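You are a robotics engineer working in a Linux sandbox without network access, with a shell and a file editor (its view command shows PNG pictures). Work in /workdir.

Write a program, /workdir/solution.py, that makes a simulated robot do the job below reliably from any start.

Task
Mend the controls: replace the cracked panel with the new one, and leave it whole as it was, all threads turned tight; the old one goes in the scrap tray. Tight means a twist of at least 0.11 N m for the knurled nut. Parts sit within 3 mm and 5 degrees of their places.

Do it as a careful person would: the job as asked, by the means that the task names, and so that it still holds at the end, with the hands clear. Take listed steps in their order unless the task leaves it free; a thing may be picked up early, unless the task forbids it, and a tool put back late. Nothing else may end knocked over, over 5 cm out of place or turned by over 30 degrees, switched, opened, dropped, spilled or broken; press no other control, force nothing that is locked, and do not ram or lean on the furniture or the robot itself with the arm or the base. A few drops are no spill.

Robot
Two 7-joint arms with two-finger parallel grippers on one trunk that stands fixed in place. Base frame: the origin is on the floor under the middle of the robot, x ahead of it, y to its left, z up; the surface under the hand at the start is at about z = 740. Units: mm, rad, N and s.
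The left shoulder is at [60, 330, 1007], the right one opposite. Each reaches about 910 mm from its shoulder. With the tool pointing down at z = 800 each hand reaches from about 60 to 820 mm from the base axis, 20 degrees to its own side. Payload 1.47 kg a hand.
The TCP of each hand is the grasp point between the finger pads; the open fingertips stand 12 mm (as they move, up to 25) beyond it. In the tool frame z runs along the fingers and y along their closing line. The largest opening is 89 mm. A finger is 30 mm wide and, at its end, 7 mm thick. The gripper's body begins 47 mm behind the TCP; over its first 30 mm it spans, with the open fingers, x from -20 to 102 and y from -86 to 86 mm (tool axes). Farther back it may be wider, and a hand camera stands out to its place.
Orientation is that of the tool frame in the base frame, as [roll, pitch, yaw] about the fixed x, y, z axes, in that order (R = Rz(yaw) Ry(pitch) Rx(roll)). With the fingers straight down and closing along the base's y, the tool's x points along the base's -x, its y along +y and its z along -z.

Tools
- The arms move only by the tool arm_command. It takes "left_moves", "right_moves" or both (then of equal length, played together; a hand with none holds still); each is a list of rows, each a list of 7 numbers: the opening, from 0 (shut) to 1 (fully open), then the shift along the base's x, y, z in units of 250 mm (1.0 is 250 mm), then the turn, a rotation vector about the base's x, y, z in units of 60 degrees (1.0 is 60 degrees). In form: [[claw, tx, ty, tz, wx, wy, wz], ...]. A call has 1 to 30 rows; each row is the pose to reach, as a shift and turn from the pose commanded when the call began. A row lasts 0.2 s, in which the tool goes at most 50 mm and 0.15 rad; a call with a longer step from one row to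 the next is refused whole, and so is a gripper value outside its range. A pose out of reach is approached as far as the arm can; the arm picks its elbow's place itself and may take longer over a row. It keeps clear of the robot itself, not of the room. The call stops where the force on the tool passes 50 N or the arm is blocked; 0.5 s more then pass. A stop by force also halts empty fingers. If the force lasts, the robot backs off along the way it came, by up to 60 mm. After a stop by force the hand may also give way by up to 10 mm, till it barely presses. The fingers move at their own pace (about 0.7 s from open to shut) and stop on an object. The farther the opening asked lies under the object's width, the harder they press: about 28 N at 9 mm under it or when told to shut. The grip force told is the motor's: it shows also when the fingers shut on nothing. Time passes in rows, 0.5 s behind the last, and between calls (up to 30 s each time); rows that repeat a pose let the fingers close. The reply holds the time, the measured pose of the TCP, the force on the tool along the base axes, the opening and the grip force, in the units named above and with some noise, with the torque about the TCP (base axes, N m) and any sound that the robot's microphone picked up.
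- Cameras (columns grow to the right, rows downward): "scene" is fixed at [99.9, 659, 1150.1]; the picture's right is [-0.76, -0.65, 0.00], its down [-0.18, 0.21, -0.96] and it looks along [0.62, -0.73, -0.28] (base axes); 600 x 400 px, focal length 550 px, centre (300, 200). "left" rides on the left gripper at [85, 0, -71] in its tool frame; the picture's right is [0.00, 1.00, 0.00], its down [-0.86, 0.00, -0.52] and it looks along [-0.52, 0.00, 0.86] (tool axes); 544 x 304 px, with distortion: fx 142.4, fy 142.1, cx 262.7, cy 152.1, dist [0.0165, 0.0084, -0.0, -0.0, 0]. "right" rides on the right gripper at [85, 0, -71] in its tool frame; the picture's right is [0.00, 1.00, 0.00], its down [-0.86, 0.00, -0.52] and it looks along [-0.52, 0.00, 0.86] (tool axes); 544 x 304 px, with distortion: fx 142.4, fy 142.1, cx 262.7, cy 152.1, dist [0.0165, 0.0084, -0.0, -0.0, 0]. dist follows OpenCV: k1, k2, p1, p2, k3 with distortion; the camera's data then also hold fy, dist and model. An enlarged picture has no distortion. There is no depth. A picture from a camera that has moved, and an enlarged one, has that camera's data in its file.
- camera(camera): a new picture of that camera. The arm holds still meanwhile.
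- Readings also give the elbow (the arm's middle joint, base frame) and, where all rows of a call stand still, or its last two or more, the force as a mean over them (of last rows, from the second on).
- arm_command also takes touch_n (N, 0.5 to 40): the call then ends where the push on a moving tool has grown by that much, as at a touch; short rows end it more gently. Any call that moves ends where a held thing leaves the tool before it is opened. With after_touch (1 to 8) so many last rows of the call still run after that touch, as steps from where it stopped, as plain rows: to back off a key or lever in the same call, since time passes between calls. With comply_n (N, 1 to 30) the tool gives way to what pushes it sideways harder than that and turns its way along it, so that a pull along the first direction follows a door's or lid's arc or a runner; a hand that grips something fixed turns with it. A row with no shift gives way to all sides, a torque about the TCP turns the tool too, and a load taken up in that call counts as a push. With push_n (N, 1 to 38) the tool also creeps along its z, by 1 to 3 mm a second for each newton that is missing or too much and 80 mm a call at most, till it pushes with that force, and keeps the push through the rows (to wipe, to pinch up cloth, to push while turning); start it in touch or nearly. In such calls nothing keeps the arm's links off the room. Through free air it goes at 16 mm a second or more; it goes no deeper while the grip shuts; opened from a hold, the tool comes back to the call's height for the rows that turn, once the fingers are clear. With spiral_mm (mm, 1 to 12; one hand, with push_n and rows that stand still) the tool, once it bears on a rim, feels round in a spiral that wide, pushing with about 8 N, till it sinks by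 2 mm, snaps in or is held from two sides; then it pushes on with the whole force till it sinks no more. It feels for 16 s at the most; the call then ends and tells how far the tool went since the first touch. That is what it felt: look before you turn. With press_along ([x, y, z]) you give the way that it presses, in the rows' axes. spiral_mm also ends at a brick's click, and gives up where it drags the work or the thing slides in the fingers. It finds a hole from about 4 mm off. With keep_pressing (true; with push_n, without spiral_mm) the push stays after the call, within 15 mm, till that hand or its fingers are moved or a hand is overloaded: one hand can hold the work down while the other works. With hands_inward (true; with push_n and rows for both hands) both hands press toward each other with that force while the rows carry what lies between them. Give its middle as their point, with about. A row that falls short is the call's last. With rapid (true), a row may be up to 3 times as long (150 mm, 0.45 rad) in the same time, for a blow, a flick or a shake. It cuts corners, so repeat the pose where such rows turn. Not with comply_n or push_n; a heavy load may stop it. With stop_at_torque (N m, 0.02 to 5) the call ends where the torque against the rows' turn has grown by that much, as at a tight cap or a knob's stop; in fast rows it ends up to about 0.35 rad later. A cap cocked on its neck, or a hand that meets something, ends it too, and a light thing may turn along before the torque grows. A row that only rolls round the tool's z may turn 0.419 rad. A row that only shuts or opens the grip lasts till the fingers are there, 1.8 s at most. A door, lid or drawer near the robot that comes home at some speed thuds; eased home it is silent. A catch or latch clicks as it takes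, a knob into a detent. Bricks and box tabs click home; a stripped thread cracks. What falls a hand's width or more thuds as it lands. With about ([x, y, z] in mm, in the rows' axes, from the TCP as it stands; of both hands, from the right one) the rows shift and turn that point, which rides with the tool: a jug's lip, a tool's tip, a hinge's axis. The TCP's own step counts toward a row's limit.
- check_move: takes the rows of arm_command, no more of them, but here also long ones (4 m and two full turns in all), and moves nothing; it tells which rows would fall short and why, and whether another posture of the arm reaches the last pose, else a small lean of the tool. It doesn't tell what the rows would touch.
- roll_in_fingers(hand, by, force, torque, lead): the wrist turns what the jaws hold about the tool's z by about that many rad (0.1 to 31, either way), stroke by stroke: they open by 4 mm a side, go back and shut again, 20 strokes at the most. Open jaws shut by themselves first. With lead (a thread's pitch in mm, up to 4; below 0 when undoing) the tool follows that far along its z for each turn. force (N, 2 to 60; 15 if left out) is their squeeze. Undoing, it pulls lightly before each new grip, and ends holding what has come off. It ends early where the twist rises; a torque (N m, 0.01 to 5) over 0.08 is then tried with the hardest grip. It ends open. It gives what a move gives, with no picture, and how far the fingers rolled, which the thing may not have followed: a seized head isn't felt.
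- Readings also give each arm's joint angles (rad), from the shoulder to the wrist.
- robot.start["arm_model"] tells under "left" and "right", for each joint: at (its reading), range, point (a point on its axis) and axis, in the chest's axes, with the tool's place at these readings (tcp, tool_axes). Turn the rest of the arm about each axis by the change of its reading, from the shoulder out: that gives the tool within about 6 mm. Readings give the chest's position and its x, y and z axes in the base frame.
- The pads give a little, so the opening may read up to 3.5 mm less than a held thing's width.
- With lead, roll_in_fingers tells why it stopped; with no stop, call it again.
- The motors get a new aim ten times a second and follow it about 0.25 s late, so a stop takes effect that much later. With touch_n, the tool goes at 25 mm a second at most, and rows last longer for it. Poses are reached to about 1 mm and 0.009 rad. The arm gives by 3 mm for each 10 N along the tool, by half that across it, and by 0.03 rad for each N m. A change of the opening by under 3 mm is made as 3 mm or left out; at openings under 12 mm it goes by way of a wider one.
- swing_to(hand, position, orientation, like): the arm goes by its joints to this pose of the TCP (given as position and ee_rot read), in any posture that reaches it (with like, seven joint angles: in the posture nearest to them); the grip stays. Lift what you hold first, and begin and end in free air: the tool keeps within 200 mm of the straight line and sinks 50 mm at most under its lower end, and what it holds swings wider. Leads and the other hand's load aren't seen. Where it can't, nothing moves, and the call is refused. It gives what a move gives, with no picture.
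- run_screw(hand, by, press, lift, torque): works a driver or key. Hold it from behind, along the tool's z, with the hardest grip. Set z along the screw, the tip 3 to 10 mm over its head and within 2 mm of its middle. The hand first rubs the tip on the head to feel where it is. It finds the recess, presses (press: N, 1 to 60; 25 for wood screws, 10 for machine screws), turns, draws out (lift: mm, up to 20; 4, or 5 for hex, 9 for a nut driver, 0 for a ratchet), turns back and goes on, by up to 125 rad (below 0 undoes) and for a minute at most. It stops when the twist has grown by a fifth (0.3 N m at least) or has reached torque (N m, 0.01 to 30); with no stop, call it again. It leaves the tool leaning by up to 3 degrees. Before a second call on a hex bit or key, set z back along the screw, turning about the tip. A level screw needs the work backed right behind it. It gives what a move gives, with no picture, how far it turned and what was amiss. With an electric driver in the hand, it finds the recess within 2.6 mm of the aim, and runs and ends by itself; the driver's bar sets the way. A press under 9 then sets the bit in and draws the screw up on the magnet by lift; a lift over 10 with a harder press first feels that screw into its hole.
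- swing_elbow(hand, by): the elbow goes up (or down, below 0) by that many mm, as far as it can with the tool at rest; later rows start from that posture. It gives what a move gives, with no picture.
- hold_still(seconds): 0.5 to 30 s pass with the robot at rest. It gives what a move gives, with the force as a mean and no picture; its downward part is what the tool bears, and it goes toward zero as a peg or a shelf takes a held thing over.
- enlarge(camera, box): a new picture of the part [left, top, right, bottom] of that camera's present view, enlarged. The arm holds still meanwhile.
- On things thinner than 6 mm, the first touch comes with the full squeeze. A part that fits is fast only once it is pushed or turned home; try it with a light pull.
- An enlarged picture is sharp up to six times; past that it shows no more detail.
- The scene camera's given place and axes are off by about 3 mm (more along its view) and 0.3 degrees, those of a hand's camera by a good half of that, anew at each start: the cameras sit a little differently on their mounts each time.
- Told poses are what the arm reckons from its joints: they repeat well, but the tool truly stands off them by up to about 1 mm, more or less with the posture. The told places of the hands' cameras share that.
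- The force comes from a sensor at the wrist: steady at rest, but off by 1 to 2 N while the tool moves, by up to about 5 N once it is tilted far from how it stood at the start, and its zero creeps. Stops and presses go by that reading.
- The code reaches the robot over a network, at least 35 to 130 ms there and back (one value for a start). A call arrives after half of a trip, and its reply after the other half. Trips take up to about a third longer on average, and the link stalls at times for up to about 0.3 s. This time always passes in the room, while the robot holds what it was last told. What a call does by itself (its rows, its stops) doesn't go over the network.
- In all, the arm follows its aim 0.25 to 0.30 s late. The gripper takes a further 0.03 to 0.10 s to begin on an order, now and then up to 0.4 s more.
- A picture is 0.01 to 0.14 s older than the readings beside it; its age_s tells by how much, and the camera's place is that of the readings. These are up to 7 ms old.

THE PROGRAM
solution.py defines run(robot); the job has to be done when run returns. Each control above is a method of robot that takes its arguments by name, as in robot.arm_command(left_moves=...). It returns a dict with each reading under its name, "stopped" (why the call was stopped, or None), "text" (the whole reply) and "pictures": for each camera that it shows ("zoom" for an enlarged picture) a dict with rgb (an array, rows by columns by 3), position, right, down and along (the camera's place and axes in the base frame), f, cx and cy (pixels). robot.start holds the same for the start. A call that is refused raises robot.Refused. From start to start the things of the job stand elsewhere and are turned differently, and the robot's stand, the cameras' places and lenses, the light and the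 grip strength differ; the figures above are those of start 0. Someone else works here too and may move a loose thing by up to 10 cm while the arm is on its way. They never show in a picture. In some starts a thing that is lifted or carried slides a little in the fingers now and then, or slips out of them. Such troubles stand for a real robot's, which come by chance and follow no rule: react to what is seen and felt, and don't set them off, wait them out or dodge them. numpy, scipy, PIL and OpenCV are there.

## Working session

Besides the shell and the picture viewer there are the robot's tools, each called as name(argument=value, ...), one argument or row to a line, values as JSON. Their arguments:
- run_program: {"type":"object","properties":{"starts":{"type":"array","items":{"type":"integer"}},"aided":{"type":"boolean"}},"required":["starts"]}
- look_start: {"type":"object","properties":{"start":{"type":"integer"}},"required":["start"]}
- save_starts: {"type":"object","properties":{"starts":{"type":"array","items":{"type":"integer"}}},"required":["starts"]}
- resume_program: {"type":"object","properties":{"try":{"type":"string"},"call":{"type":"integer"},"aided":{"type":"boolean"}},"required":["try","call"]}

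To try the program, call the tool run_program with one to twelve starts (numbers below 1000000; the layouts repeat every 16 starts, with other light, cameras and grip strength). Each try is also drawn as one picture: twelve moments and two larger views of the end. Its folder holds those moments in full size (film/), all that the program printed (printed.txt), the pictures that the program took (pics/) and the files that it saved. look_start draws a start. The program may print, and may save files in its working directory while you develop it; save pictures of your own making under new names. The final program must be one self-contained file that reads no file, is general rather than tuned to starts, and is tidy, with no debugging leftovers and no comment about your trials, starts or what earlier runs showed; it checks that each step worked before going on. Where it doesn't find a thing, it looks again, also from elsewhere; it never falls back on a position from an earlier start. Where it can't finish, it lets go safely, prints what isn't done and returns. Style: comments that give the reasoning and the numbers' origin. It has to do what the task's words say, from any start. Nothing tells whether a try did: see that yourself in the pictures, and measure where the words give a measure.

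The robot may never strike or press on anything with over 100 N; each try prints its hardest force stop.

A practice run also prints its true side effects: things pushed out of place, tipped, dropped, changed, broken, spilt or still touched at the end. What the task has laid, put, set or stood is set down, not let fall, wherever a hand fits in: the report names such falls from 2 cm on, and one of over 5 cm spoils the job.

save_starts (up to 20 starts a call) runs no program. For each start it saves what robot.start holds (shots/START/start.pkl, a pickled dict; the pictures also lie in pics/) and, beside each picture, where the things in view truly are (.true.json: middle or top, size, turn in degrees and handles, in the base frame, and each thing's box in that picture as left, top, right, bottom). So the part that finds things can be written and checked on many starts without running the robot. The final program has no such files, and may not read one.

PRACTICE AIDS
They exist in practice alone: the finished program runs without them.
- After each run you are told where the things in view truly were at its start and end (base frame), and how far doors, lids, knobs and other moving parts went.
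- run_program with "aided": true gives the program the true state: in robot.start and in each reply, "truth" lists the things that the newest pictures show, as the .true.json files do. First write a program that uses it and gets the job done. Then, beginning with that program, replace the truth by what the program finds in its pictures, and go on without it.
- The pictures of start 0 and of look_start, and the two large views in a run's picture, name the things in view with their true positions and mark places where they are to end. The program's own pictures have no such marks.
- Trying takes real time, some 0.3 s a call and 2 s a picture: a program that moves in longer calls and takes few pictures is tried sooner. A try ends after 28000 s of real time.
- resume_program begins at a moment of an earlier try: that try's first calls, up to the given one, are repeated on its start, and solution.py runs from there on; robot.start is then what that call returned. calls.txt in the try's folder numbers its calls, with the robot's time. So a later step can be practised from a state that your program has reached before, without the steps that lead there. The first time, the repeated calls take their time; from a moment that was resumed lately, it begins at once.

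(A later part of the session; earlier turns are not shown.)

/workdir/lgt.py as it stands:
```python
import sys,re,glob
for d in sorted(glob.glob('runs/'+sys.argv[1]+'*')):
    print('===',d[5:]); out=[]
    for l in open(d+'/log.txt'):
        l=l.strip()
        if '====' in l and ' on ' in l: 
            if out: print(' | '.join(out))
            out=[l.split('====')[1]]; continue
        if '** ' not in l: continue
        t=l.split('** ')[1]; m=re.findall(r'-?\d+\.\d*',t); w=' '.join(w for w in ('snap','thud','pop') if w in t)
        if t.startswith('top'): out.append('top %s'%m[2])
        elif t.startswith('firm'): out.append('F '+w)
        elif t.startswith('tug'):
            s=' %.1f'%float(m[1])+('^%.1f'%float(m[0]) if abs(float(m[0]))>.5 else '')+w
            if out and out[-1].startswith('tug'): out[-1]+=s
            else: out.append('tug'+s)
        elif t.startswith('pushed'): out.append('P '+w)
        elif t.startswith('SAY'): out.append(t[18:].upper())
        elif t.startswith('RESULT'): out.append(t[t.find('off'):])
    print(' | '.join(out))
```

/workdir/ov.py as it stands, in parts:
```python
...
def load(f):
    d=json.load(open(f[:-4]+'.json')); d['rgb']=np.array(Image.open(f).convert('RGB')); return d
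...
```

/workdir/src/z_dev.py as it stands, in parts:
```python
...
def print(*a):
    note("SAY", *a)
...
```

run_program(
  starts=[153,154,155,156,157,158],
  aided=true,
)

```text
start 153: the program ran to its end; ended at 896 s after 523 calls; force stops 8, the hardest at 58 N; side effects: cp body was pushed out of place; cp old is still touched; cp knob1 is still touched; picture: runs/038_start153/film.png
truly, at the start (base frame, mm): new panel middle [696.0, -80.0, 754.0], turned 13.0 degrees; knurled nut middle [571.0, 151.0, 791.0], turned -90.0 degrees; switch tip middle [571.0, 151.0, 806.0], turned -90.0 degrees; knurled nut middle [578.0, 101.0, 791.0], turned -90.0 degrees; black knob middle [578.0, 101.0, 805.0], turned -90.0 degrees; knurled nut middle [586.0, 42.0, 791.0], turned -90.0 degrees; black knob middle [586.0, 42.0, 805.0], turned -90.0 degrees; cracked panel middle [579.0, 95.0, 784.0], turned -82.0 degrees; scrap tray top [643.0, -185.0, 744.0], turned -90.0 degrees; scrap tray middle [643.0, -185.0, 752.0], turned -90.0 degrees; guitar body middle [672.0, 182.0, 774.0], turned -90.0 degrees; panel rest middle [696.0, -80.0, 745.0], turned 13.0 degrees; gold pole piece middle [569.0, 502.0, 759.0], turned -90.0 degrees
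truly, at the end (base frame, mm): new panel middle [696.0, -80.0, 754.0], turned 13.0 degrees; knurled nut middle [489.0, 96.0, 791.0], turned -91.0 degrees; switch tip middle [489.0, 96.0, 806.0], turned -99.0 degrees; knurled nut middle [495.0, 46.0, 791.0], turned -91.0 degrees; black knob middle [495.0, 46.0, 805.0], turned -102.0 degrees; knurled nut middle [503.0, -13.0, 791.0], turned -91.0 degrees; black knob middle [503.0, -13.0, 805.0], turned -104.0 degrees; cracked panel middle [496.0, 40.0, 784.0], turned -83.0 degrees; scrap tray top [643.0, -185.0, 744.0], turned -90.0 degrees; guitar body middle [591.0, 126.0, 774.0], turned -91.0 degrees; panel rest middle [696.0, -80.0, 745.0], turned 13.0 degrees; scrap tray middle [643.0, -185.0, 752.0], turned -90.0 degrees; control panel leaflet middle [940.0, 118.0, 873.0], turned -91.0 degrees
DEV FAIL 21 521 Unfinished('one step has failed again and again')

start 154: the program ran to its end; ended at 975 s after 565 calls; force stops 0; side effects: none; picture: runs/038_start154/film.png
truly, at the start (base frame, mm): new panel middle [605.0, -66.0, 754.0], turned 0.0 degrees; knurled nut middle [521.0, 150.0, 791.0], turned -90.0 degrees; switch tip middle [521.0, 150.0, 806.0], turned -90.0 degrees; knurled nut middle [528.0, 101.0, 791.0], turned -90.0 degrees; black knob middle [528.0, 101.0, 805.0], turned -90.0 degrees; knurled nut middle [537.0, 42.0, 791.0], turned -90.0 degrees; black knob middle [537.0, 42.0, 805.0], turned -90.0 degrees; cracked panel middle [529.0, 95.0, 784.0], turned -82.0 degrees; scrap tray top [593.0, -185.0, 744.0], turned -90.0 degrees; scrap tray middle [593.0, -185.0, 752.0], turned -90.0 degrees; panel rest middle [605.0, -66.0, 745.0], turned 0.0 degrees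; guitar body middle [622.0, 181.0, 774.0], turned -90.0 degrees
truly, at the end (base frame, mm): new panel middle [605.0, -66.0, 754.0], turned 0.0 degrees; knurled nut middle [516.0, 153.0, 791.0], turned -91.0 degrees; switch tip middle [516.0, 153.0, 806.0], turned -101.0 degrees; knurled nut middle [522.0, 104.0, 791.0], turned -91.0 degrees; black knob middle [522.0, 104.0, 805.0], turned -105.0 degrees; knurled nut middle [529.0, 44.0, 791.0], turned -91.0 degrees; black knob middle [529.0, 44.0, 805.0], turned -94.0 degrees; cracked panel middle [522.0, 98.0, 784.0], turned -83.0 degrees; scrap tray top [593.0, -185.0, 744.0], turned -90.0 degrees; guitar body middle [617.0, 182.0, 774.0], turned -91.0 degrees; panel rest middle [605.0, -66.0, 745.0], turned 0.0 degrees; gold pole piece middle [519.0, 502.0, 759.0], turned -90.0 degrees; gold pole piece middle [555.0, 502.0, 759.0], turned -90.0 degrees; scrap tray middle [593.0, -185.0, 752.0], turned -90.0 degrees; control panel leaflet middle [890.0, 134.0, 873.0], turned -89.0 degrees; gold pole piece middle [591.0, 502.0, 759.0], turned -90.0 degrees
DEV done 28 565 3 mishaps

start 155: the program ran to its end; ended at 827 s after 496 calls; force stops 7, the hardest at 58 N; side effects: cp body was pushed out of place; cp knob1 is still touched; picture: runs/038_start155/film.png
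truly, at the start (base frame, mm): new panel middle [677.0, -82.0, 754.0], turned 0.0 degrees; knurled nut middle [571.0, 151.0, 791.0], turned -90.0 degrees; switch tip middle [571.0, 151.0, 806.0], turned -90.0 degrees; knurled nut middle [578.0, 101.0, 791.0], turned -90.0 degrees; black knob middle [578.0, 101.0, 805.0], turned -90.0 degrees; knurled nut middle [586.0, 42.0, 791.0], turned -90.0 degrees; black knob middle [586.0, 42.0, 805.0], turned -90.0 degrees; cracked panel middle [579.0, 95.0, 784.0], turned -82.0 degrees; scrap tray top [643.0, -185.0, 744.0], turned -90.0 degrees; scrap tray middle [643.0, -185.0, 752.0], turned -90.0 degrees; guitar body middle [672.0, 182.0, 774.0], turned -90.0 degrees; panel rest middle [677.0, -82.0, 745.0], turned 0.0 degrees
truly, at the end (base frame, mm): new panel middle [679.0, -87.0, 754.0], turned 5.0 degrees; knurled nut middle [482.0, 100.0, 791.0], turned -92.0 degrees; switch tip middle [482.0, 100.0, 806.0], turned -97.0 degrees; knurled nut middle [487.0, 51.0, 791.0], turned -92.0 degrees; black knob middle [487.0, 51.0, 807.0], turned -103.0 degrees; knurled nut middle [493.0, -9.0, 791.0], turned -92.0 degrees; black knob middle [493.0, -9.0, 805.0], turned -96.0 degrees; cracked panel middle [488.0, 45.0, 784.0], turned -84.0 degrees; guitar body middle [584.0, 127.0, 774.0], turned -92.0 degrees; scrap tray middle [643.0, -185.0, 752.0], turned -90.0 degrees; control panel leaflet middle [940.0, 109.0, 873.0], turned -87.0 degrees
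DEV FAIL 21 494 Unfinished('one step has failed again and again')

start 156: the program ran to its end; ended at 857 s after 502 calls; force stops 8, the hardest at 55 N; side effects: cp body was pushed out of place; cp old is still touched; cp knob1 is still touched; picture: runs/038_start156/film.png
truly, at the start (base frame, mm): new panel middle [628.0, -125.0, 754.0], turned -13.0 degrees; knurled nut middle [571.0, 100.0, 791.0], turned -90.0 degrees; switch tip middle [571.0, 100.0, 806.0], turned -90.0 degrees; knurled nut middle [578.0, 51.0, 791.0], turned -90.0 degrees; black knob middle [578.0, 51.0, 805.0], turned -90.0 degrees; black knob middle [587.0, -8.0, 805.0], turned -90.0 degrees; cracked panel middle [579.0, 45.0, 784.0], turned -82.0 degrees; scrap tray top [643.0, -235.0, 744.0], turned -90.0 degrees; scrap tray middle [643.0, -235.0, 752.0], turned -90.0 degrees; panel rest middle [628.0, -125.0, 745.0], turned -13.0 degrees; guitar body middle [672.0, 131.0, 774.0], turned -90.0 degrees; gold pole piece middle [569.0, 452.0, 759.0], turned -90.0 degrees; gold pole piece middle [605.0, 452.0, 759.0], turned -90.0 degrees; gold pole piece middle [641.0, 452.0, 759.0], turned -90.0 degrees; silver pole piece middle [569.0, 488.0, 759.0], turned -90.0 degrees
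truly, at the end (base frame, mm): new panel middle [628.0, -138.0, 754.0], turned 1.0 degrees; knurled nut middle [487.0, 53.0, 791.0], turned -92.0 degrees; switch tip middle [487.0, 53.0, 806.0], turned -96.0 degrees; knurled nut middle [493.0, 4.0, 791.0], turned -92.0 degrees; black knob middle [493.0, 4.0, 805.0], turned -103.0 degrees; knurled nut middle [499.0, -56.0, 791.0], turned -92.0 degrees; black knob middle [499.0, -56.0, 805.0], turned -95.0 degrees; cracked panel middle [493.0, -2.0, 784.0], turned -84.0 degrees; scrap tray top [643.0, -235.0, 744.0], turned -90.0 degrees; guitar body middle [589.0, 81.0, 774.0], turned -92.0 degrees; scrap tray middle [643.0, -235.0, 752.0], turned -90.0 degrees
DEV FAIL 21 500 Unfinished('one step has failed again and again')

start 157: the program ran to its end; ended at 921 s after 514 calls; force stops 6, the hardest at 58 N; side effects: cp body was pushed out of place; cp old is still touched; cp knob1 is still touched; picture: runs/038_start157/film.png
truly, at the start (base frame, mm): new panel middle [692.0, -25.0, 754.0], turned -11.0 degrees; knurled nut middle [621.0, 200.0, 791.0], turned -90.0 degrees; switch tip middle [621.0, 200.0, 806.0], turned -90.0 degrees; knurled nut middle [628.0, 151.0, 791.0], turned -90.0 degrees; black knob middle [628.0, 151.0, 805.0], turned -90.0 degrees; knurled nut middle [637.0, 92.0, 791.0], turned -90.0 degrees; black knob middle [637.0, 92.0, 805.0], turned -90.0 degrees; cracked panel middle [629.0, 145.0, 784.0], turned -82.0 degrees; scrap tray top [693.0, -135.0, 744.0], turned -90.0 degrees; scrap tray middle [693.0, -135.0, 752.0], turned -90.0 degrees; guitar body middle [722.0, 231.0, 774.0], turned -90.0 degrees
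truly, at the end (base frame, mm): new panel middle [692.0, -34.0, 754.0], turned -2.0 degrees; knurled nut middle [542.0, 162.0, 791.0], turned -93.0 degrees; switch tip middle [542.0, 162.0, 806.0], turned -99.0 degrees; knurled nut middle [546.0, 113.0, 791.0], turned -93.0 degrees; black knob middle [546.0, 113.0, 805.0], turned -103.0 degrees; knurled nut middle [552.0, 53.0, 791.0], turned -93.0 degrees; black knob middle [552.0, 53.0, 805.0], turned -113.0 degrees; cracked panel middle [547.0, 107.0, 784.0], turned -85.0 degrees; scrap tray top [693.0, -135.0, 744.0], turned -90.0 degrees; guitar body middle [644.0, 188.0, 774.0], turned -93.0 degrees; scrap tray middle [693.0, -135.0, 752.0], turned -90.0 degrees; control panel leaflet middle [980.0, 157.0, 873.0], turned -89.0 degrees
DEV FAIL 21 512 Unfinished('one step has failed again and again')

start 158: the program ran to its end; ended at 843 s after 476 calls; force stops 7, the hardest at 64 N; side effects: cp body was pushed out of place; cp old is still touched; cp knob1 is still touched; picture: runs/038_start158/film.png
truly, at the start (base frame, mm): new panel middle [551.0, -67.0, 754.0], turned -7.0 degrees; knurled nut middle [521.0, 151.0, 791.0], turned -90.0 degrees; switch tip middle [521.0, 151.0, 806.0], turned -90.0 degrees; black knob middle [528.0, 101.0, 805.0], turned -90.0 degrees; black knob middle [536.0, 42.0, 805.0], turned -90.0 degrees; cracked panel middle [529.0, 95.0, 784.0], turned -82.0 degrees; scrap tray top [593.0, -185.0, 744.0], turned -90.0 degrees; guitar body middle [622.0, 182.0, 774.0], turned -90.0 degrees; gold pole piece middle [519.0, 502.0, 759.0], turned -90.0 degrees; gold pole piece middle [555.0, 502.0, 759.0], turned -90.0 degrees; gold pole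 piece middle [591.0, 502.0, 759.0], turned -90.0 degrees; silver pole piece middle [519.0, 538.0, 759.0], turned -90.0 degrees; gold pole piece middle [627.0, 502.0, 759.0], turned -90.0 degrees; pole holder middle [573.0, 520.0, 747.0], turned 0.0 degrees; silver pole piece middle [555.0, 538.0, 759.0], turned -90.0 degrees; silver pole piece middle [591.0, 538.0, 759.0], turned -90.0 degrees
truly, at the end (base frame, mm): new panel middle [552.0, -82.0, 754.0], turned 2.0 degrees; knurled nut middle [437.0, 108.0, 791.0], turned -92.0 degrees; switch tip middle [437.0, 108.0, 806.0], turned -102.0 degrees; knurled nut middle [442.0, 58.0, 791.0], turned -92.0 degrees; black knob middle [442.0, 58.0, 805.0], turned -104.0 degrees; knurled nut middle [448.0, -2.0, 791.0], turned -92.0 degrees; black knob middle [448.0, -2.0, 805.0], turned -105.0 degrees; cracked panel middle [442.0, 52.0, 784.0], turned -84.0 degrees; scrap tray top [593.0, -185.0, 744.0], turned -90.0 degrees; guitar body middle [539.0, 135.0, 774.0], turned -92.0 degrees; panel rest middle [552.0, -81.0, 745.0], turned 3.0 degrees; scrap tray middle [593.0, -185.0, 752.0], turned -90.0 degrees; control panel leaflet middle [891.0, 127.0, 873.0], turned -91.0 degrees
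DEV FAIL 21 474 Unfinished('one step has failed again and again')
```

```bash
cd /workdir && python lgt.py 038; awk '/==== 20/{f=1} f' runs/038_start153/log.txt | cut -c1-260 | head -70
```

```text
=== 038_start153
 3 on switch tip skip 1 | P  | top 4.82 | F snap | tug 0.0 0.2 1.8 1.9 3.7 | top -0.28 | off[ 0.3 -0.3  0.3] tilt0 yaw-91
 7 on knob skip 2 | P  | top 1.02 | F  | tug 0.2^0.9 0.2^0.9 0.3^1.8 | THE KNOB HAS NOT CAUGHT. | P snap | tug 0.1 0.2 0.5 4.8 | top 0.12 | off[ 0.2 -0.7 -0.2] tilt0 yaw-103
 11 on switch tip skip 1 | P  | top 4.72 | F snap | tug -0.2 2.3 | top -0.28 | off[ 0.1 -0.7  0.3] tilt0 yaw-91
 15 on knob skip 2 | P  | top 1.12 | F  | tug 0.0 0.0^0.8 0.0^0.8 0.6^1.6 | THE KNOB HAS NOT CAUGHT. | P snap | tug -0.4 3.0 | top -0.38 | off[ 0.2 -0.4 -0.2] tilt0 yaw-103
 19 on switch tip skip 2 | THE JAWS DID NOT GET THE SWITCH TIP. | P  | top 4.32 | F  | tug 0.0 0.0 0.2^0.9 0.5^1.4 | THE SWITCH TIP HAS NOT CAUGHT. | P snap | tug 0.0 1.9 3.0 | top -0.28 | off[-0.2 -0.8  0.3] tilt0 yaw-98 | THE LEFT HAND MET SOMETHING ON ITS WAY. | THE LEFT HAND MET SOMETHING ON ITS WAY. | THE LEFT HAND MET SOMETHING ON ITS WAY. | THE LEFT HAND MET SOMETHING ON ITS WAY. | THE LEFT HAND MET SOMETHING ON ITS WAY. | THE LEFT HAND MET SOMETHING ON ITS WAY. | THE LEFT HAND MET SOMETHING ON ITS WAY. | THE LEFT HAND MET SOMETHING ON ITS WAY. | THE LEFT HAND MET SOMETHING ON ITS WAY. | THE LEFT HAND MET SOMETHING ON ITS WAY. | THE LEFT HAND MET SOMETHING ON ITS WAY. | THE LEFT HAND MET SOMETHING ON ITS WAY. | THE LEFT HAND MET SOMETHING ON ITS WAY. | THE LEFT HAND MET SOMETHING ON ITS WAY. | THE LEFT HAND MET SOMETHING ON ITS WAY. | THE LEFT HAND MET SOMETHING ON ITS WAY.
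=== 038_start154
 3 on switch tip skip 1 | P  | top 5.12 | F snap | tug 2.4 | top -0.28 | off[0.3 0.6 0.5] tilt0 yaw-92
 7 on knob skip 2 | P  | top 1.02 | F  | tug -0.1 -0.1^0.9 -0.1^0.9 0.2^2.2 | THE KNOB HAS NOT CAUGHT. | P snap | tug -0.1 3.1 | top -0.18 | off[-0.3  0.2 -0. ] tilt0 yaw-92
 11 on switch tip skip 1 | P  | top 4.72 | F snap | tug 0.2 3.2 | top -0.28 | off[-0.   0.   0.5] tilt1 yaw-94
 15 on knob skip 2 | P  | top 1.22 | F  | tug -0.1 0.2^1.2 0.1^1.1 0.2^1.9 | THE KNOB HAS NOT CAUGHT. | P snap | tug 0.0 0.1 2.9 | top -0.08 | off[-0.   0.7 -0. ] tilt0 yaw-93
 19 on switch tip skip 2 | P  | top 5.42 | F  | tug -0.2 -0.1 -0.1 0.4^0.9 0.2^1.3 -0.4^3.4 | THE SWITCH TIP HAS NOT CAUGHT. | P snap | tug -0.1 2.6 | top -0.38 | off[-0.3  0.9  0.5] tilt1 yaw-97
 23 on knob skip 1 | P  | top 0.92 | F snap | tug 2.5^-1.2 | top -0.18 | off[-0.6  0.6 -0. ] tilt0 yaw-105
 27 on switch tip skip 1 | P  | top 5.22 | F snap | tug 0.1 0.2 2.9 | top -0.48 | off[-0.5  1.1  0.5] tilt0 yaw-101
=== 038_start155
 3 on switch tip skip 1 | P  | top 5.22 | F snap | tug 2.5 | top -0.58 | off[-0.3 -1.1  0.6] tilt0 yaw-91
 7 on knob skip 2 | P  | top 0.72 | F  | tug -0.2 -0.4^1.0 -0.2^1.0 0.0^2.2 | THE KNOB HAS NOT CAUGHT. | P snap | tug -0.3 2.1 | top -0.48 | off[-0.  -1.1  0.1] tilt0 yaw-104
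 11 on switch tip skip 1 | P  | top 4.32 | F snap | tug -0.3 2.3 | top -0.68 | off[-1.  -0.6  0.6] tilt0 yaw-91
 15 on knob skip 2 | P  | top 0.82 | F  | tug 0.2 0.0^0.7 0.0^0.7 0.2^1.3 1.2^2.1 | THE KNOB HAS NOT CAUGHT. | P snap | tug -0.3 0.8 3.7 | top -0.48 | off[-1.  -1.1  0.1] tilt0 yaw-94
 19 on switch tip skip 2 | P  | top 4.32 | F  | tug -0.3 0.1 0.1^0.7 0.5^1.1 0.7^1.2 0.9^1.5 | THE SWITCH TIP HAS NOT CAUGHT. | P snap | tug -0.2 2.8 | top -0.68 | off[-0.4 -1.1  0.6] tilt0 yaw-95 | THE LEFT HAND MET SOMETHING ON ITS WAY. | THE LEFT HAND MET SOMETHING ON ITS WAY. | THE LEFT HAND MET SOMETHING ON ITS WAY. | THE LEFT HAND MET SOMETHING ON ITS WAY. | THE LEFT HAND MET SOMETHING ON ITS WAY. | THE LEFT HAND MET SOMETHING ON ITS WAY. | THE LEFT HAND MET SOMETHING ON ITS WAY. | THE LEFT HAND MET SOMETHING ON ITS WAY. | THE LEFT HAND MET SOMETHING ON ITS WAY. | THE LEFT HAND MET SOMETHING ON ITS WAY. | THE LEFT HAND MET SOMETHING ON ITS WAY. | THE LEFT HAND MET SOMETHING ON ITS WAY. | THE LEFT HAND MET SOMETHING ON ITS WAY. | THE LEFT HAND MET SOMETHING ON ITS WAY. | THE LEFT HAND MET SOMETHING ON ITS WAY. | THE LEFT HAND MET SOMETHING ON ITS WAY.
=== 038_start156
 3 on switch tip skip 1 | P  | top 4.43 | F snap | tug 2.3 | top -0.57 | off[0.2 0.3 0.5] tilt0 yaw-91
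 7 on knob skip 2 | P  | top 0.93 | F  | tug -0.4^0.7 -0.3^0.7 0.1^1.8 | THE KNOB HAS NOT CAUGHT. | P snap | tug -0.1 2.4 | top -0.37 | off[ 0.9  0.2 -0. ] tilt0 yaw-98
 11 on switch tip skip 1 | P  | top 4.43 | F snap | tug -0.2 2.9 | top -0.67 | off[ 0.1 -0.4  0.5] tilt0 yaw-92
 15 on knob skip 2 | P  | top 0.83 | F  | tug -0.1 0.2^1.2 0.0^1.1 0.2^2.0 | THE KNOB HAS NOT CAUGHT. | P snap | tug 2.2 | top -0.37 | off[ 0.8 -0.  -0. ] tilt0 yaw-94
 19 on switch tip skip 2 | P  | top 4.43 | F  | tug -0.4 -0.4 -0.3 0.0^0.9 0.4^1.2 2.1^2.6 | THE SWITCH TIP HAS NOT CAUGHT. | P snap | tug -0.2 0.0 2.9 | top -0.67 | off[0.4 0.9 0.5] tilt1 yaw-95 | THE LEFT HAND MET SOMETHING ON ITS WAY. | THE LEFT HAND MET SOMETHING ON ITS WAY. | THE LEFT HAND MET SOMETHING ON ITS WAY. | THE LEFT HAND MET SOMETHING ON ITS WAY. | THE LEFT HAND MET SOMETHING ON ITS WAY. | THE LEFT HAND MET SOMETHING ON ITS WAY. | THE LEFT HAND MET SOMETHING ON ITS WAY. | THE LEFT HAND MET SOMETHING ON ITS WAY. | THE LEFT HAND MET SOMETHING ON ITS WAY. | THE LEFT HAND MET SOMETHING ON ITS WAY. | THE LEFT HAND MET SOMETHING ON ITS WAY. | THE LEFT HAND MET SOMETHING ON ITS WAY. | THE LEFT HAND MET SOMETHING ON ITS WAY. | THE LEFT HAND MET SOMETHING ON ITS WAY. | THE LEFT HAND MET SOMETHING ON ITS WAY. | THE LEFT HAND MET SOMETHING ON ITS WAY.
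=== 038_start157
 3 on switch tip skip 1 | P  | top 4.26 | F snap | tug 2.4 | top -0.54 | off[0.4 0.1 0.5] tilt0 yaw-91
 7 on knob skip 2 | P  | top 0.56 | F  | tug -0.1^1.0 -0.1^1.0 -0.1^1.9 | THE KNOB HAS NOT CAUGHT. | P snap | tug 0.0 3.3 | top -0.34 | off[0.3 0.3 0. ] tilt0 yaw-94
 11 on switch tip skip 1 | P  | top 4.16 | F snap | tug 1.9 3.0 | top -0.64 | off[0.6 0.2 0.5] tilt0 yaw-93
 15 on knob skip 2 | P  | top 0.56 | F  | tug 0.3^1.1 0.1^1.1 0.2^2.1 | THE KNOB HAS NOT CAUGHT. | THE JAWS DID NOT GET THE KNOB. | P snap | tug 0.2 2.3 | top -0.44 | off[1.2 0.8 0. ] tilt0 yaw-111
 19 on switch tip skip 2 | P  | top 4.46 | F  | tug -0.2 -0.1 0.4^1.0 0.3^1.0 0.4^1.1 0.9^1.9 | THE SWITCH TIP HAS NOT CAUGHT. | P snap | tug 1.8 2.6 | top -0.74 | off[1.1 0.5 0.5] tilt0 yaw-96 | THE LEFT HAND MET SOMETHING ON ITS WAY. | THE LEFT HAND MET SOMETHING ON ITS WAY. | THE LEFT HAND MET SOMETHING ON ITS WAY. | THE LEFT HAND MET SOMETHING ON ITS WAY. | THE LEFT HAND MET SOMETHING ON ITS WAY. | THE LEFT HAND MET SOMETHING ON ITS WAY. | THE LEFT HAND MET SOMETHING ON ITS WAY. | THE LEFT HAND MET SOMETHING ON ITS WAY. | THE LEFT HAND MET SOMETHING ON ITS WAY. | THE LEFT HAND MET SOMETHING ON ITS WAY. | THE LEFT HAND MET SOMETHING ON ITS WAY. | THE LEFT HAND MET SOMETHING ON ITS WAY. | THE LEFT HAND MET SOMETHING ON ITS WAY. | THE LEFT HAND MET SOMETHING ON ITS WAY. | THE LEFT HAND MET SOMETHING ON ITS WAY. | THE LEFT HAND MET SOMETHING ON ITS WAY.
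=== 038_start158
 3 on switch tip skip 1 | P  | top 4.62 | F snap | tug 2.7 | top -0.58 | off[-1.  -0.1  0.2] tilt0 yaw-94
 7 on knob skip 2 | P  | top 1.12 | F  | tug 0.1^1.2 0.1^1.1 0.1^2.3 | THE KNOB HAS NOT CAUGHT. | P snap | tug -0.2 2.6 | top -0.48 | off[-0.5  0.5 -0.3] tilt0 yaw-104
 11 on switch tip skip 1 | P  | top 4.62 | F snap | tug -0.3 0.0 -0.1 1.9 1.9 4.1 | top -0.48 | off[-1.2 -0.3  0.2] tilt0 yaw-96
 15 on knob skip 2 | P  | top 0.62 | F  | tug 0.1^1.1 0.1^1.1 0.1^2.1 | THE KNOB HAS NOT CAUGHT. | P snap | tug -0.2 2.3 | top -0.18 | off[-0.4  0.1 -0.3] tilt0 yaw-104
 19 on switch tip skip 2 | P  | top 4.82 | F  | tug 0.0 0.0 1.9 1.8 2.5^1.2 | top 5.92 | top -0.48 | off[-0.9  0.4  0.2] tilt0 yaw-101 | THE LEFT HAND MET SOMETHING ON ITS WAY. | THE LEFT HAND MET SOMETHING ON ITS WAY. | THE LEFT HAND MET SOMETHING ON ITS WAY. | THE LEFT HAND MET SOMETHING ON ITS WAY. | THE LEFT HAND MET SOMETHING ON ITS WAY. | THE LEFT HAND MET SOMETHING ON ITS WAY. | THE LEFT HAND MET SOMETHING ON ITS WAY. | THE LEFT HAND MET SOMETHING ON ITS WAY. | THE LEFT HAND MET SOMETHING ON ITS WAY. | THE LEFT HAND MET SOMETHING ON ITS WAY. | THE LEFT HAND MET SOMETHING ON ITS WAY. | THE LEFT HAND MET SOMETHING ON ITS WAY. | THE LEFT HAND MET SOMETHING ON ITS WAY. | THE LEFT HAND MET SOMETHING ON ITS WAY. | THE LEFT HAND MET SOMETHING ON ITS WAY. | THE LEFT HAND MET SOMETHING ON ITS WAY.
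#491 ==== 20 show
#492 853.7 arm_ l 4 [0.53 0.21 8.38]  p=[570.5 149.5 864.6] yaw=-171.6 t=[ 1. -5.] f=[ 0.3 -1.1 -0.3] gap=0.0  
#493 enlarge {'camera': 'left', 'box': [249, 121, 379, 194]}
#493 ** posts [-0.02 -0.25] -0.005 0.735
#493 ** RESULT switch tip off[-0.2 -0.8  0.3] tilt0 yaw-98
#493 ==== 21 off
#494 855.6 arm_ l 5 [  6.16 -49.82   0.18]  p=[576.6  99.9 865.5] yaw=-172.1 t=[-2. -2.] f=[ 0.3 -0.7 -0.2] gap=0.0  
#495 enlarge {'camera': 'left', 'box': [202, 120, 333, 193]}
#495 ** posts [ 0.22 -0.12] 0.002 0.727
#496 857.2 arm_ l 4 [ 0.27 -0.35 -8.72]  p=[576.9  99.6 857. ] yaw=-172.1 t=[-2. -2.] f=[ 0.  -0.6 -0.1] gap=0.0  
#497 858.9 arm_ l 3 [0. 0. 0.]  p=[576.9  99.6 857. ] yaw=-172.1 t=[-2. -2.] f=[ 0.1 -0.6 -0.1] gap=34.0  
#498 860.7 arm_ l 6 [ -0.    -0.   -25.22] {'touch_n': 5.0} p=[576.9  99.8 830.8] yaw=-172.0 t=[-2. -2.] f=[ 0.5 -0.8 -0.4] gap=34.0  
#499 862.1 arm_ l 4 [-0.   -0.   -6.02] {'touch_n': 4.0} p=[576.4  99.9 825.2] yaw=-172.1 t=[-2. -2.] f=[ 0.3 -0.7 -0.4] gap=34.0  
#500 863.5 arm_ l 4 [ 0.26 -0.19 -0.78]  p=[576.4  99.6 824.1] yaw=-172.1 t=[1. 6.] f=[ 0.4 -0.6 -0.4] gap=34.0  
#501 864.9 arm_ l 4 [ 0.26 -0.03 -0.18]  p=[577.5  99.3 824.2] yaw=-172.1 t=[-0. -4.] f=[ 0.3 -0.8 -0.5] gap=34.0  
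#502 866.3 arm_ l 4 [-0.35  0.14 -0.23]  p=[577.5  99.3 824.1] yaw=-172.1 t=[-1. -2.] f=[ 0.2 -0.9 -0.5] gap=34.0  
#503 867.7 arm_ l 4 [-0.35  0.14 -0.18]  p=[576.6  99.7 824.3] yaw=-172.1 t=[1. 6.] f=[ 0.4 -0.7 -0.7] gap=34.0  
#504 869.1 arm_ l 3 [0. 0. 0.]  p=[576.5 100.  824.4] yaw=-172.0 t=[1. 6.] f=[-0.2  0.6 -0.5] gap=21.6  
#505 871.6 arm_ l 9 [ 0.  0. 18.]  p=[576.3 101.5 840.7] yaw=-172.0 t=[-4.  7.] f=[  3.2   1.6 -14.4] gap=21.6  
#506 875.3 arm_ l 15 [-135.17  -19.48  -42.92]  p=[455.5  74.4 824.2] yaw=-171.8 t=[ 38. -14.] f=[ 9.6  1.8 22.6] gap=21.6  
#506 ** SAY Once more, as the left hand met something on its way.
#507 876.4 arm_ l 5 [  0.     0.   -26.42]  p=[454.3  72.6 820. ] yaw=-172.0 t=[ 14. -12.] f=[-3.4  1.9 -1. ] gap=21.6 stopped in row 3 (left hand): the force on the tool passed its limit at 50 N (the readings are from after the stop); the commanded ['heard: p
#507 ** SAY Once more, as the left hand met something on its way.
#508 878.0 arm_ l 5 [  0.     0.   -22.22]  p=[458.2  69.3 813.5] yaw=-171.7 t=[ 8. -5.] f=[-9.1  3.8 27.7] gap=21.6  ['heard: snap', 'stops so far: 1, the hardest at 50 N']
#508 ** SAY Once more, as the left hand met something on its way.
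#509 879.1 arm_ l 5 [  0.     0.   -15.72]  p=[459.2  68.3 813.7] yaw=-171.8 t=[ 7. -1.] f=[-3.3  2.5 -3. ] gap=21.6 stopped in row 3 (left hand): the force on the tool passed its limit at 50 N (the readings are from after the stop); the commanded ['heard: pop
#509 ** SAY Once more, as the left hand met something on its way.
#510 880.7 arm_ l 5 [  0.     0.   -15.92]  p=[462.3  65.8 813.3] yaw=-171.6 t=[ 9. -7.] f=[-5.9  3.4 19.2] gap=21.6  ['heard: snap', 'stops so far: 2, the hardest at 50 N']
#510 ** SAY Once more, as the left hand met something on its way.
#511 882.3 arm_ l 5 [  0.     0.   -15.52]  p=[467.5  61.9 817.5] yaw=-171.2 t=[ 3. -2.] f=[-1.7  0.7 -1.2] gap=21.6 stopped in row 5 (left hand): the force on the tool passed its limit at 50 N (the readings are from after the stop); the commanded ['heard: pop
#511 ** SAY Once more, as the left hand met something on its way.
#512 883.9 arm_ l 5 [  0.     0.   -19.72]  p=[470.7  59.9 813.2] yaw=-170.9 t=[ 8. -7.] f=[-8.7  4.2 28.2] gap=21.6  ['heard: snap', 'stops so far: 3, the hardest at 50 N']
#512 ** SAY Once more, as the left hand met something on its way.
#513 885.0 arm_ l 5 [  0.     0.   -15.42]  p=[470.6  60.1 813.2] yaw=-171.0 t=[ 6. -3.] f=[-1.3  0.1 -8.6] gap=21.6 stopped in row 3 (left hand): the force on the tool passed its limit at 50 N (the readings are from after the stop); the commanded ['stops so f
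#513 ** SAY Once more, as the left hand met something on its way.
#514 886.6 arm_ l 5 [  0.     0.   -15.42]  p=[474.3  57.8 813.1] yaw=-170.7 t=[ 6. -6.] f=[-8.1  4.1 20.2] gap=21.6  ['stops so far: 4, the hardest at 50 N']
#514 ** SAY Once more, as the left hand met something on its way.
#515 887.7 arm_ l 5 [  0.     0.   -15.32]  p=[474.5  58.1 813.1] yaw=-170.7 t=[ 6. -3.] f=[  0.9   0.3 -10.5] gap=21.6 stopped in row 3 (left hand): the force on the tool passed its limit at 50 N (the readings are from after the stop); the commanded ['stops s
#515 ** SAY Once more, as the left hand met something on its way.
#516 889.3 arm_ l 5 [  0.     0.   -15.32]  p=[477.2  55.7 813.5] yaw=-170.7 t=[ 3. -3.] f=[-9.1  5.5 17.8] gap=21.6  ['heard: pop', 'stops so far: 5, the hardest at 50 N']
#516 ** SAY Once more, as the left hand met something on its way.
#517 890.2 arm_ l 5 [  0.     0.   -15.72]  p=[478.4  54.7 818.8] yaw=-170.6 t=[ 1. -4.] f=[-2.2  1.3 -0.2] gap=21.6 stopped in row 2 (left hand): the force on the tool passed its limit at 50 N (the readings are from after the stop); the commanded ['stops so f
#517 ** SAY Once more, as the left hand met something on its way.
#518 891.9 arm_ l 5 [  0.     0.   -21.02]  p=[480.8  53.1 813.3] yaw=-170.4 t=[ 7. -5.] f=[-11.4   5.8  30.2] gap=21.6  ['heard: snap', 'stops so far: 6, the hardest at 50 N']
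#518 ** SAY Once more, as the left hand met something on its way.
#519 893.1 arm_ l 5 [  0.     0.   -15.52]  p=[485.6  50.5 814.2] yaw=-170.0 t=[ 6. -3.] f=[-5.2  3.3  3.8] gap=21.6 stopped in row 3 (left hand): the force on the tool passed its limit at 58 N (the readings are from after the stop); the commanded ['heard: pop
#519 ** SAY Once more, as the left hand met something on its way.
#520 894.7 arm_ l 5 [  0.     0.   -16.42]  p=[488.4  48.7 813.2] yaw=-169.9 t=[10. -3.] f=[-9.1  4.3 22.3] gap=21.6  ['heard: snap', 'stops so far: 7, the hardest at 58 N']
#520 ** SAY Once more, as the left hand met something on its way.
#521 896.0 arm_ l 5 [  0.     0.   -15.42]  p=[492.6  46.  813.1] yaw=-169.6 t=[ 8. -2.] f=[-1.1  0.  -8.6] gap=21.6 stopped in row 4 (left hand): the force on the tool passed its limit at 50 N (the readings are from after the stop); the commanded ['stops so f
#521 ** SAY Once more, as the left hand met something on its way.
Traceback (most recent call last):
  File "solution.py", line 1609, in run
    job.persist(step)
    ~~~~~~~~~~~^^^^^^
  File "solution.py", line 1510, in persist
    raise Unfinished("one step has failed again and again")
<run_path>.Unfinished: one step has failed again and again

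#522 camera {'camera': 'left'}
#523 camera {'camera': 'scene'}
```

```bash
cd /workdir && for s in 153 154 155 156 157 158; do echo == $s; grep -E '====.*off|\[ *-?0\. +-?0\. +18\.\]' runs/038_start$s/log.txt | cut -c1-170 | awk '/====/{n=$3; getline; print n, $0}' | sed 's/arm_ l 9 \[ 0.  0. 18.\]//'; done; echo; for s in 147 148 149 150 151 152; do echo == $s; grep -E '====.*off|\[ *-?0\. +-?0\. +18\.\]' runs/037_start$s/log.txt | cut -c1-170 | awk '/====/{n=$3; getline; if (n==5||n==21) print n, $0}'| sed 's/arm_ l 9 \[ 0.  0. 18.\]//'; done; cat > t_pop.py <<'EOF'
import glob,pickle,numpy as np
rows=[]
for d in sorted(glob.glob('runs/0[23]*')):
    try: L=pickle.load(open(d+'/log.pkl','rb'))
    except Exception: continue
    if d[5:8] in ('037','038'): continue
    log=L['log']; S=L['snaps']
    for s in (1,2,3):
        if s not in S or s+1 not in S: continue
        es=[e for e in log if 'reply' in e and S[s][0]<e['n']<=S[s+1][0] and 'left_position' in e['reply'] and e['call']=='arm_command']
        for i,e in enumerate(es):
            if 5<e['reply']['left_finger_gap']<24 and e['reply']['left_grasp_force']>5 and e['reply']['left_position'][2]<828:
                r=es[i+1]['reply']; rows.append((d[5:],s,r['left_position'][2],r['left_force'][2],r.get('heard'))); break
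for s in (1,2,3):
    R=[r for r in rows if r[1]==s]
    print(s,len(R),'z',np.percentile([r[2] for r in R],[0,50,100]),'f',np.percentile([r[3] for r in R],[0,10,50,100]),'pop',sum(r[4]=='pop' for r in R), [r for r in R if r[4]!='pop' or r[3]<-2.5])
EOF
timeout 300 python t_pop.py
```

```text
== 153
1 #52 94.9   p=[571.1 150.1 842. ] yaw=-171.7 t=[-7.  1.] f=[ 0.   0.  -0.3] gap=12.4  ['heard: pop']
5 #118 204.4   p=[577.9 100.5 842. ] yaw=-172.0 t=[ 2. -3.] f=[ 0.  -0.7 -0.6] gap=22.8  ['heard: pop']
9 #216 371.8   p=[571.  149.5 842.4] yaw=-172.0 t=[ 0. -2.] f=[-0.2 -0.6 -0.8] gap=12.4  ['heard: pop']
13 #276 474.2   p=[586.4  40.6 842. ] yaw=-171.8 t=[-2. -2.] f=[ 0.3 -0.9 -1. ] gap=22.8  ['heard: pop']
17 #377 651.6   p=[569.6 148.9 842.8] yaw=-172.1 t=[1. 6.] f=[ 0.1 -0.9 -0.7] gap=12.4  ['heard: pop']
21 #505 871.6   p=[576.3 101.5 840.7] yaw=-172.0 t=[-4.  7.] f=[  3.2   1.6 -14.4] gap=21.6  
== 154
1 #51 93.6   p=[520.8 151.  842.2] yaw=-171.6 t=[-4.  1.] f=[-0.3  0.7  0. ] gap=12.2  ['heard: pop']
5 #110 194.0   p=[528.1 102.1 842.2] yaw=-172.3 t=[ 0. -2.] f=[-0.3  0.9  0.2] gap=22.8  ['heard: pop']
9 #206 359.9   p=[520.9 151.8 842. ] yaw=-172.1 t=[1. 6.] f=[-0.2  1.3  0.4] gap=11.9  ['heard: pop']
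13 #266 462.1   p=[535.7  43.4 842.6] yaw=-172.2 t=[-0.  1.] f=[0.1 0.6 0.4] gap=22.8  ['heard: pop']
17 #364 629.9   p=[520.3 152.3 843. ] yaw=-172.3 t=[ 1. -5.] f=[0.3 0.5 0.8] gap=11.9  ['heard: pop']
21 #459 792.7   p=[528.7 105.3 841.6] yaw=-172.5 t=[1. 9.] f=[  3.6   3.3 -14.7] gap=22.4  
25 #517 892.0   p=[516.1 153.7 842.4] yaw=-173.6 t=[-2. -2.] f=[0.  1.  1.1] gap=11.9  ['heard: pop']
== 155
1 #50 89.8   p=[569.9 149.8 843.3] yaw=-172.0 t=[-4. -4.] f=[-0.2 -0.1 -0.3] gap=12.4  ['heard: pop']
5 #108 186.3   p=[577.6  99.8 842.2] yaw=-171.7 t=[ 1. -6.] f=[ 0.   0.1 -0.1] gap=22.9  ['heard: pop']
9 #205 349.4   p=[570.7 150.  843.2] yaw=-171.8 t=[-3.  2.] f=[ 0.1  0.  -0.2] gap=12.0  ['heard: pop']
13 #264 447.8   p=[585.9  40.7 843. ] yaw=-172.1 t=[1. 4.] f=[ 0.1  0.  -0.1] gap=22.9  ['heard: pop']
17 #370 624.6   p=[569.9 149.  843.4] yaw=-172.3 t=[2. 1.] f=[0.  0.1 0. ] gap=12.0  ['heard: pop']
21 #478 803.0   p=[576.3 100.8 836.2] yaw=-171.9 t=[-4.  3.] f=[  2.1   1.8 -15. ] gap=21.6  
== 156
1 #52 94.6   p=[571.7 100.8 842.5] yaw=-172.1 t=[-2.  3.] f=[-0.3  0.  -0.1] gap=12.4  ['heard: pop']
5 #116 202.9   p=[578.   52.9 843. ] yaw=-172.5 t=[-5. -2.] f=[ 0.3  0.1 -0.1] gap=22.9  ['heard: pop']
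9 #213 370.1   p=[571.6 100.6 841.9] yaw=-172.3 t=[-3.  4.] f=[ 0.1 -0.3 -0.1] gap=12.4  ['heard: pop']
13 #278 480.6   p=[585.9  -7.4 842. ] yaw=-172.4 t=[5. 2.] f=[-0.1  0.2 -0.1] gap=22.9  ['heard: pop']
17 #382 659.3   p=[571.1 101.6 842.4] yaw=-172.6 t=[ 0. -3.] f=[-0.1 -0.3 -0.3] gap=12.1  ['heard: pop']
21 #484 833.0   p=[578.3  55.9 840.8] yaw=-172.3 t=[-0.  4.] f=[  2.6   3.1 -15. ] gap=21.7  
== 157
1 #50 94.7   p=[621.7 200.8 842.9] yaw=-171.8 t=[1. 4.] f=[-0.3  0.2 -0.2] gap=12.4  ['heard: pop']
5 #105 194.0   p=[628.6 152.  843.1] yaw=-172.0 t=[-4. -0.] f=[ 0.1  0.1 -0.3] gap=22.8  ['heard: pop']
9 #206 374.0   p=[621.2 201.9 842. ] yaw=-172.2 t=[ 5. -5.] f=[ 0.  -0.2 -0.5] gap=12.4  ['heard: pop']
13 #270 487.5   p=[636.5  93.9 842.5] yaw=-172.0 t=[ 0. -1.] f=[-0.3 -0.8 -0.5] gap=22.8  ['heard: pop']
17 #392 709.8   p=[621.  202.3 842.2] yaw=-172.6 t=[-1.  0.] f=[ 0.  -0.4 -0.3] gap=12.0  ['heard: pop']
21 #496 894.9   p=[627.1 155.1 841. ] yaw=-172.4 t=[-0.  1.] f=[  3.3   1.5 -15.1] gap=22.3  
== 158
1 #56 105.0   p=[520.4 151.  841.7] yaw=-172.3 t=[-2. -7.] f=[ 0.  -0.3 -0.2] gap=12.0  ['heard: pop']
5 #113 206.7   p=[526.3 101.8 842.7] yaw=-172.4 t=[-0.  1.] f=[ 0.  -0.2 -0.2] gap=22.8  ['heard: pop']
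9 #208 377.7   p=[519.3 151.8 841.5] yaw=-172.6 t=[2. 4.] f=[ 0.  -0.2 -0.2] gap=12.0  ['heard: pop']
13 #281 505.3   p=[532.6  44.8 841.5] yaw=-173.0 t=[-2.  1.] f=[-0.1 -0.2 -0.2] gap=22.8  ['heard: pop']
17 #380 683.9   p=[517.7 154.9 841.5] yaw=-173.2 t=[-2. -2.] f=[ 0.  -0.1 -0.1] gap=12.0  ['heard: pop']
21 #458 817.4   p=[522.6 107.4 840.5] yaw=-173.5 t=[-6.  5.] f=[  2.6   1.6 -15.4] gap=21.6  

== 147
5 #281 538.4   p=[576.9 152.7 841.7] yaw=-172.4 t=[-9.  0.] f=[-0.1 -0.6 -1.1] gap=22.7  ['heard: pop']
21 #719 1332.5   p=[584.6  94.4 841.8] yaw=-172.4 t=[2. 2.] f=[ 0.6 -1.2 -1.5] gap=22.7  ['heard: pop']
== 148
5 #160 276.7   p=[628.1 149.8 843.5] yaw=-172.3 t=[6. 5.] f=[-0.5 -0.2 -0.1] gap=22.7  ['heard: pop']
21 #534 902.3   p=[636.5  91.1 842.2] yaw=-171.6 t=[ 0. -1.] f=[ 0.   0.3 -0.4] gap=22.7  ['heard: pop']
== 149
5 #278 557.0   p=[629.5 151.9 843.2] yaw=-171.9 t=[ 1. -4.] f=[-0.2  0.4 -0.6] gap=22.9  ['heard: pop']
21 #656 1235.3   p=[637.7  93.  842.9] yaw=-171.7 t=[4. 4.] f=[ 0.2  0.  -0.3] gap=22.9  ['heard: pop']
== 150
5 #199 342.2   p=[528.4 199.5 841.8] yaw=-172.0 t=[-0.  4.] f=[-0.4 -0.1 -0.4] gap=22.7  ['heard: pop']
21 #521 890.4   p=[537.2 139.3 842.3] yaw=-171.2 t=[ 7. -2.] f=[-0.7 -0.7  0.2] gap=22.7  ['heard: pop']
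== 151
5 #207 391.1   p=[577.8  99.6 842.1] yaw=-171.9 t=[-2.  1.] f=[-0.4  0.1  0.2] gap=22.8  ['heard: pop']
21 #672 1269.8   p=[587.6  39.2 842.8] yaw=-171.8 t=[2. 1.] f=[0.6 0.3 1.1] gap=22.8  ['heard: pop']
== 152
5 #180 317.0   p=[579.   50.8 841.7] yaw=-172.2 t=[-2. -2.] f=[-0.4  0.1 -0.3] gap=22.8  ['heard: pop']
21 #581 1052.2   p=[584.1  -5.1 841.8] yaw=-173.2 t=[-0.  4.] f=[-0.5  1.   0.1] gap=22.8  ['heard: pop']
1 76 z [841.2 842.4 843.8] f [-0.6 -0.5 -0.2  0.3] pop 76 []
2 76 z [840.5 842.3 843.9] f [-0.9  -0.45 -0.1   0.3 ] pop 76 []
3 76 z [841.  842.2 843.8] f [-0.9  -0.45 -0.1   0.4 ] pop 76 []
```

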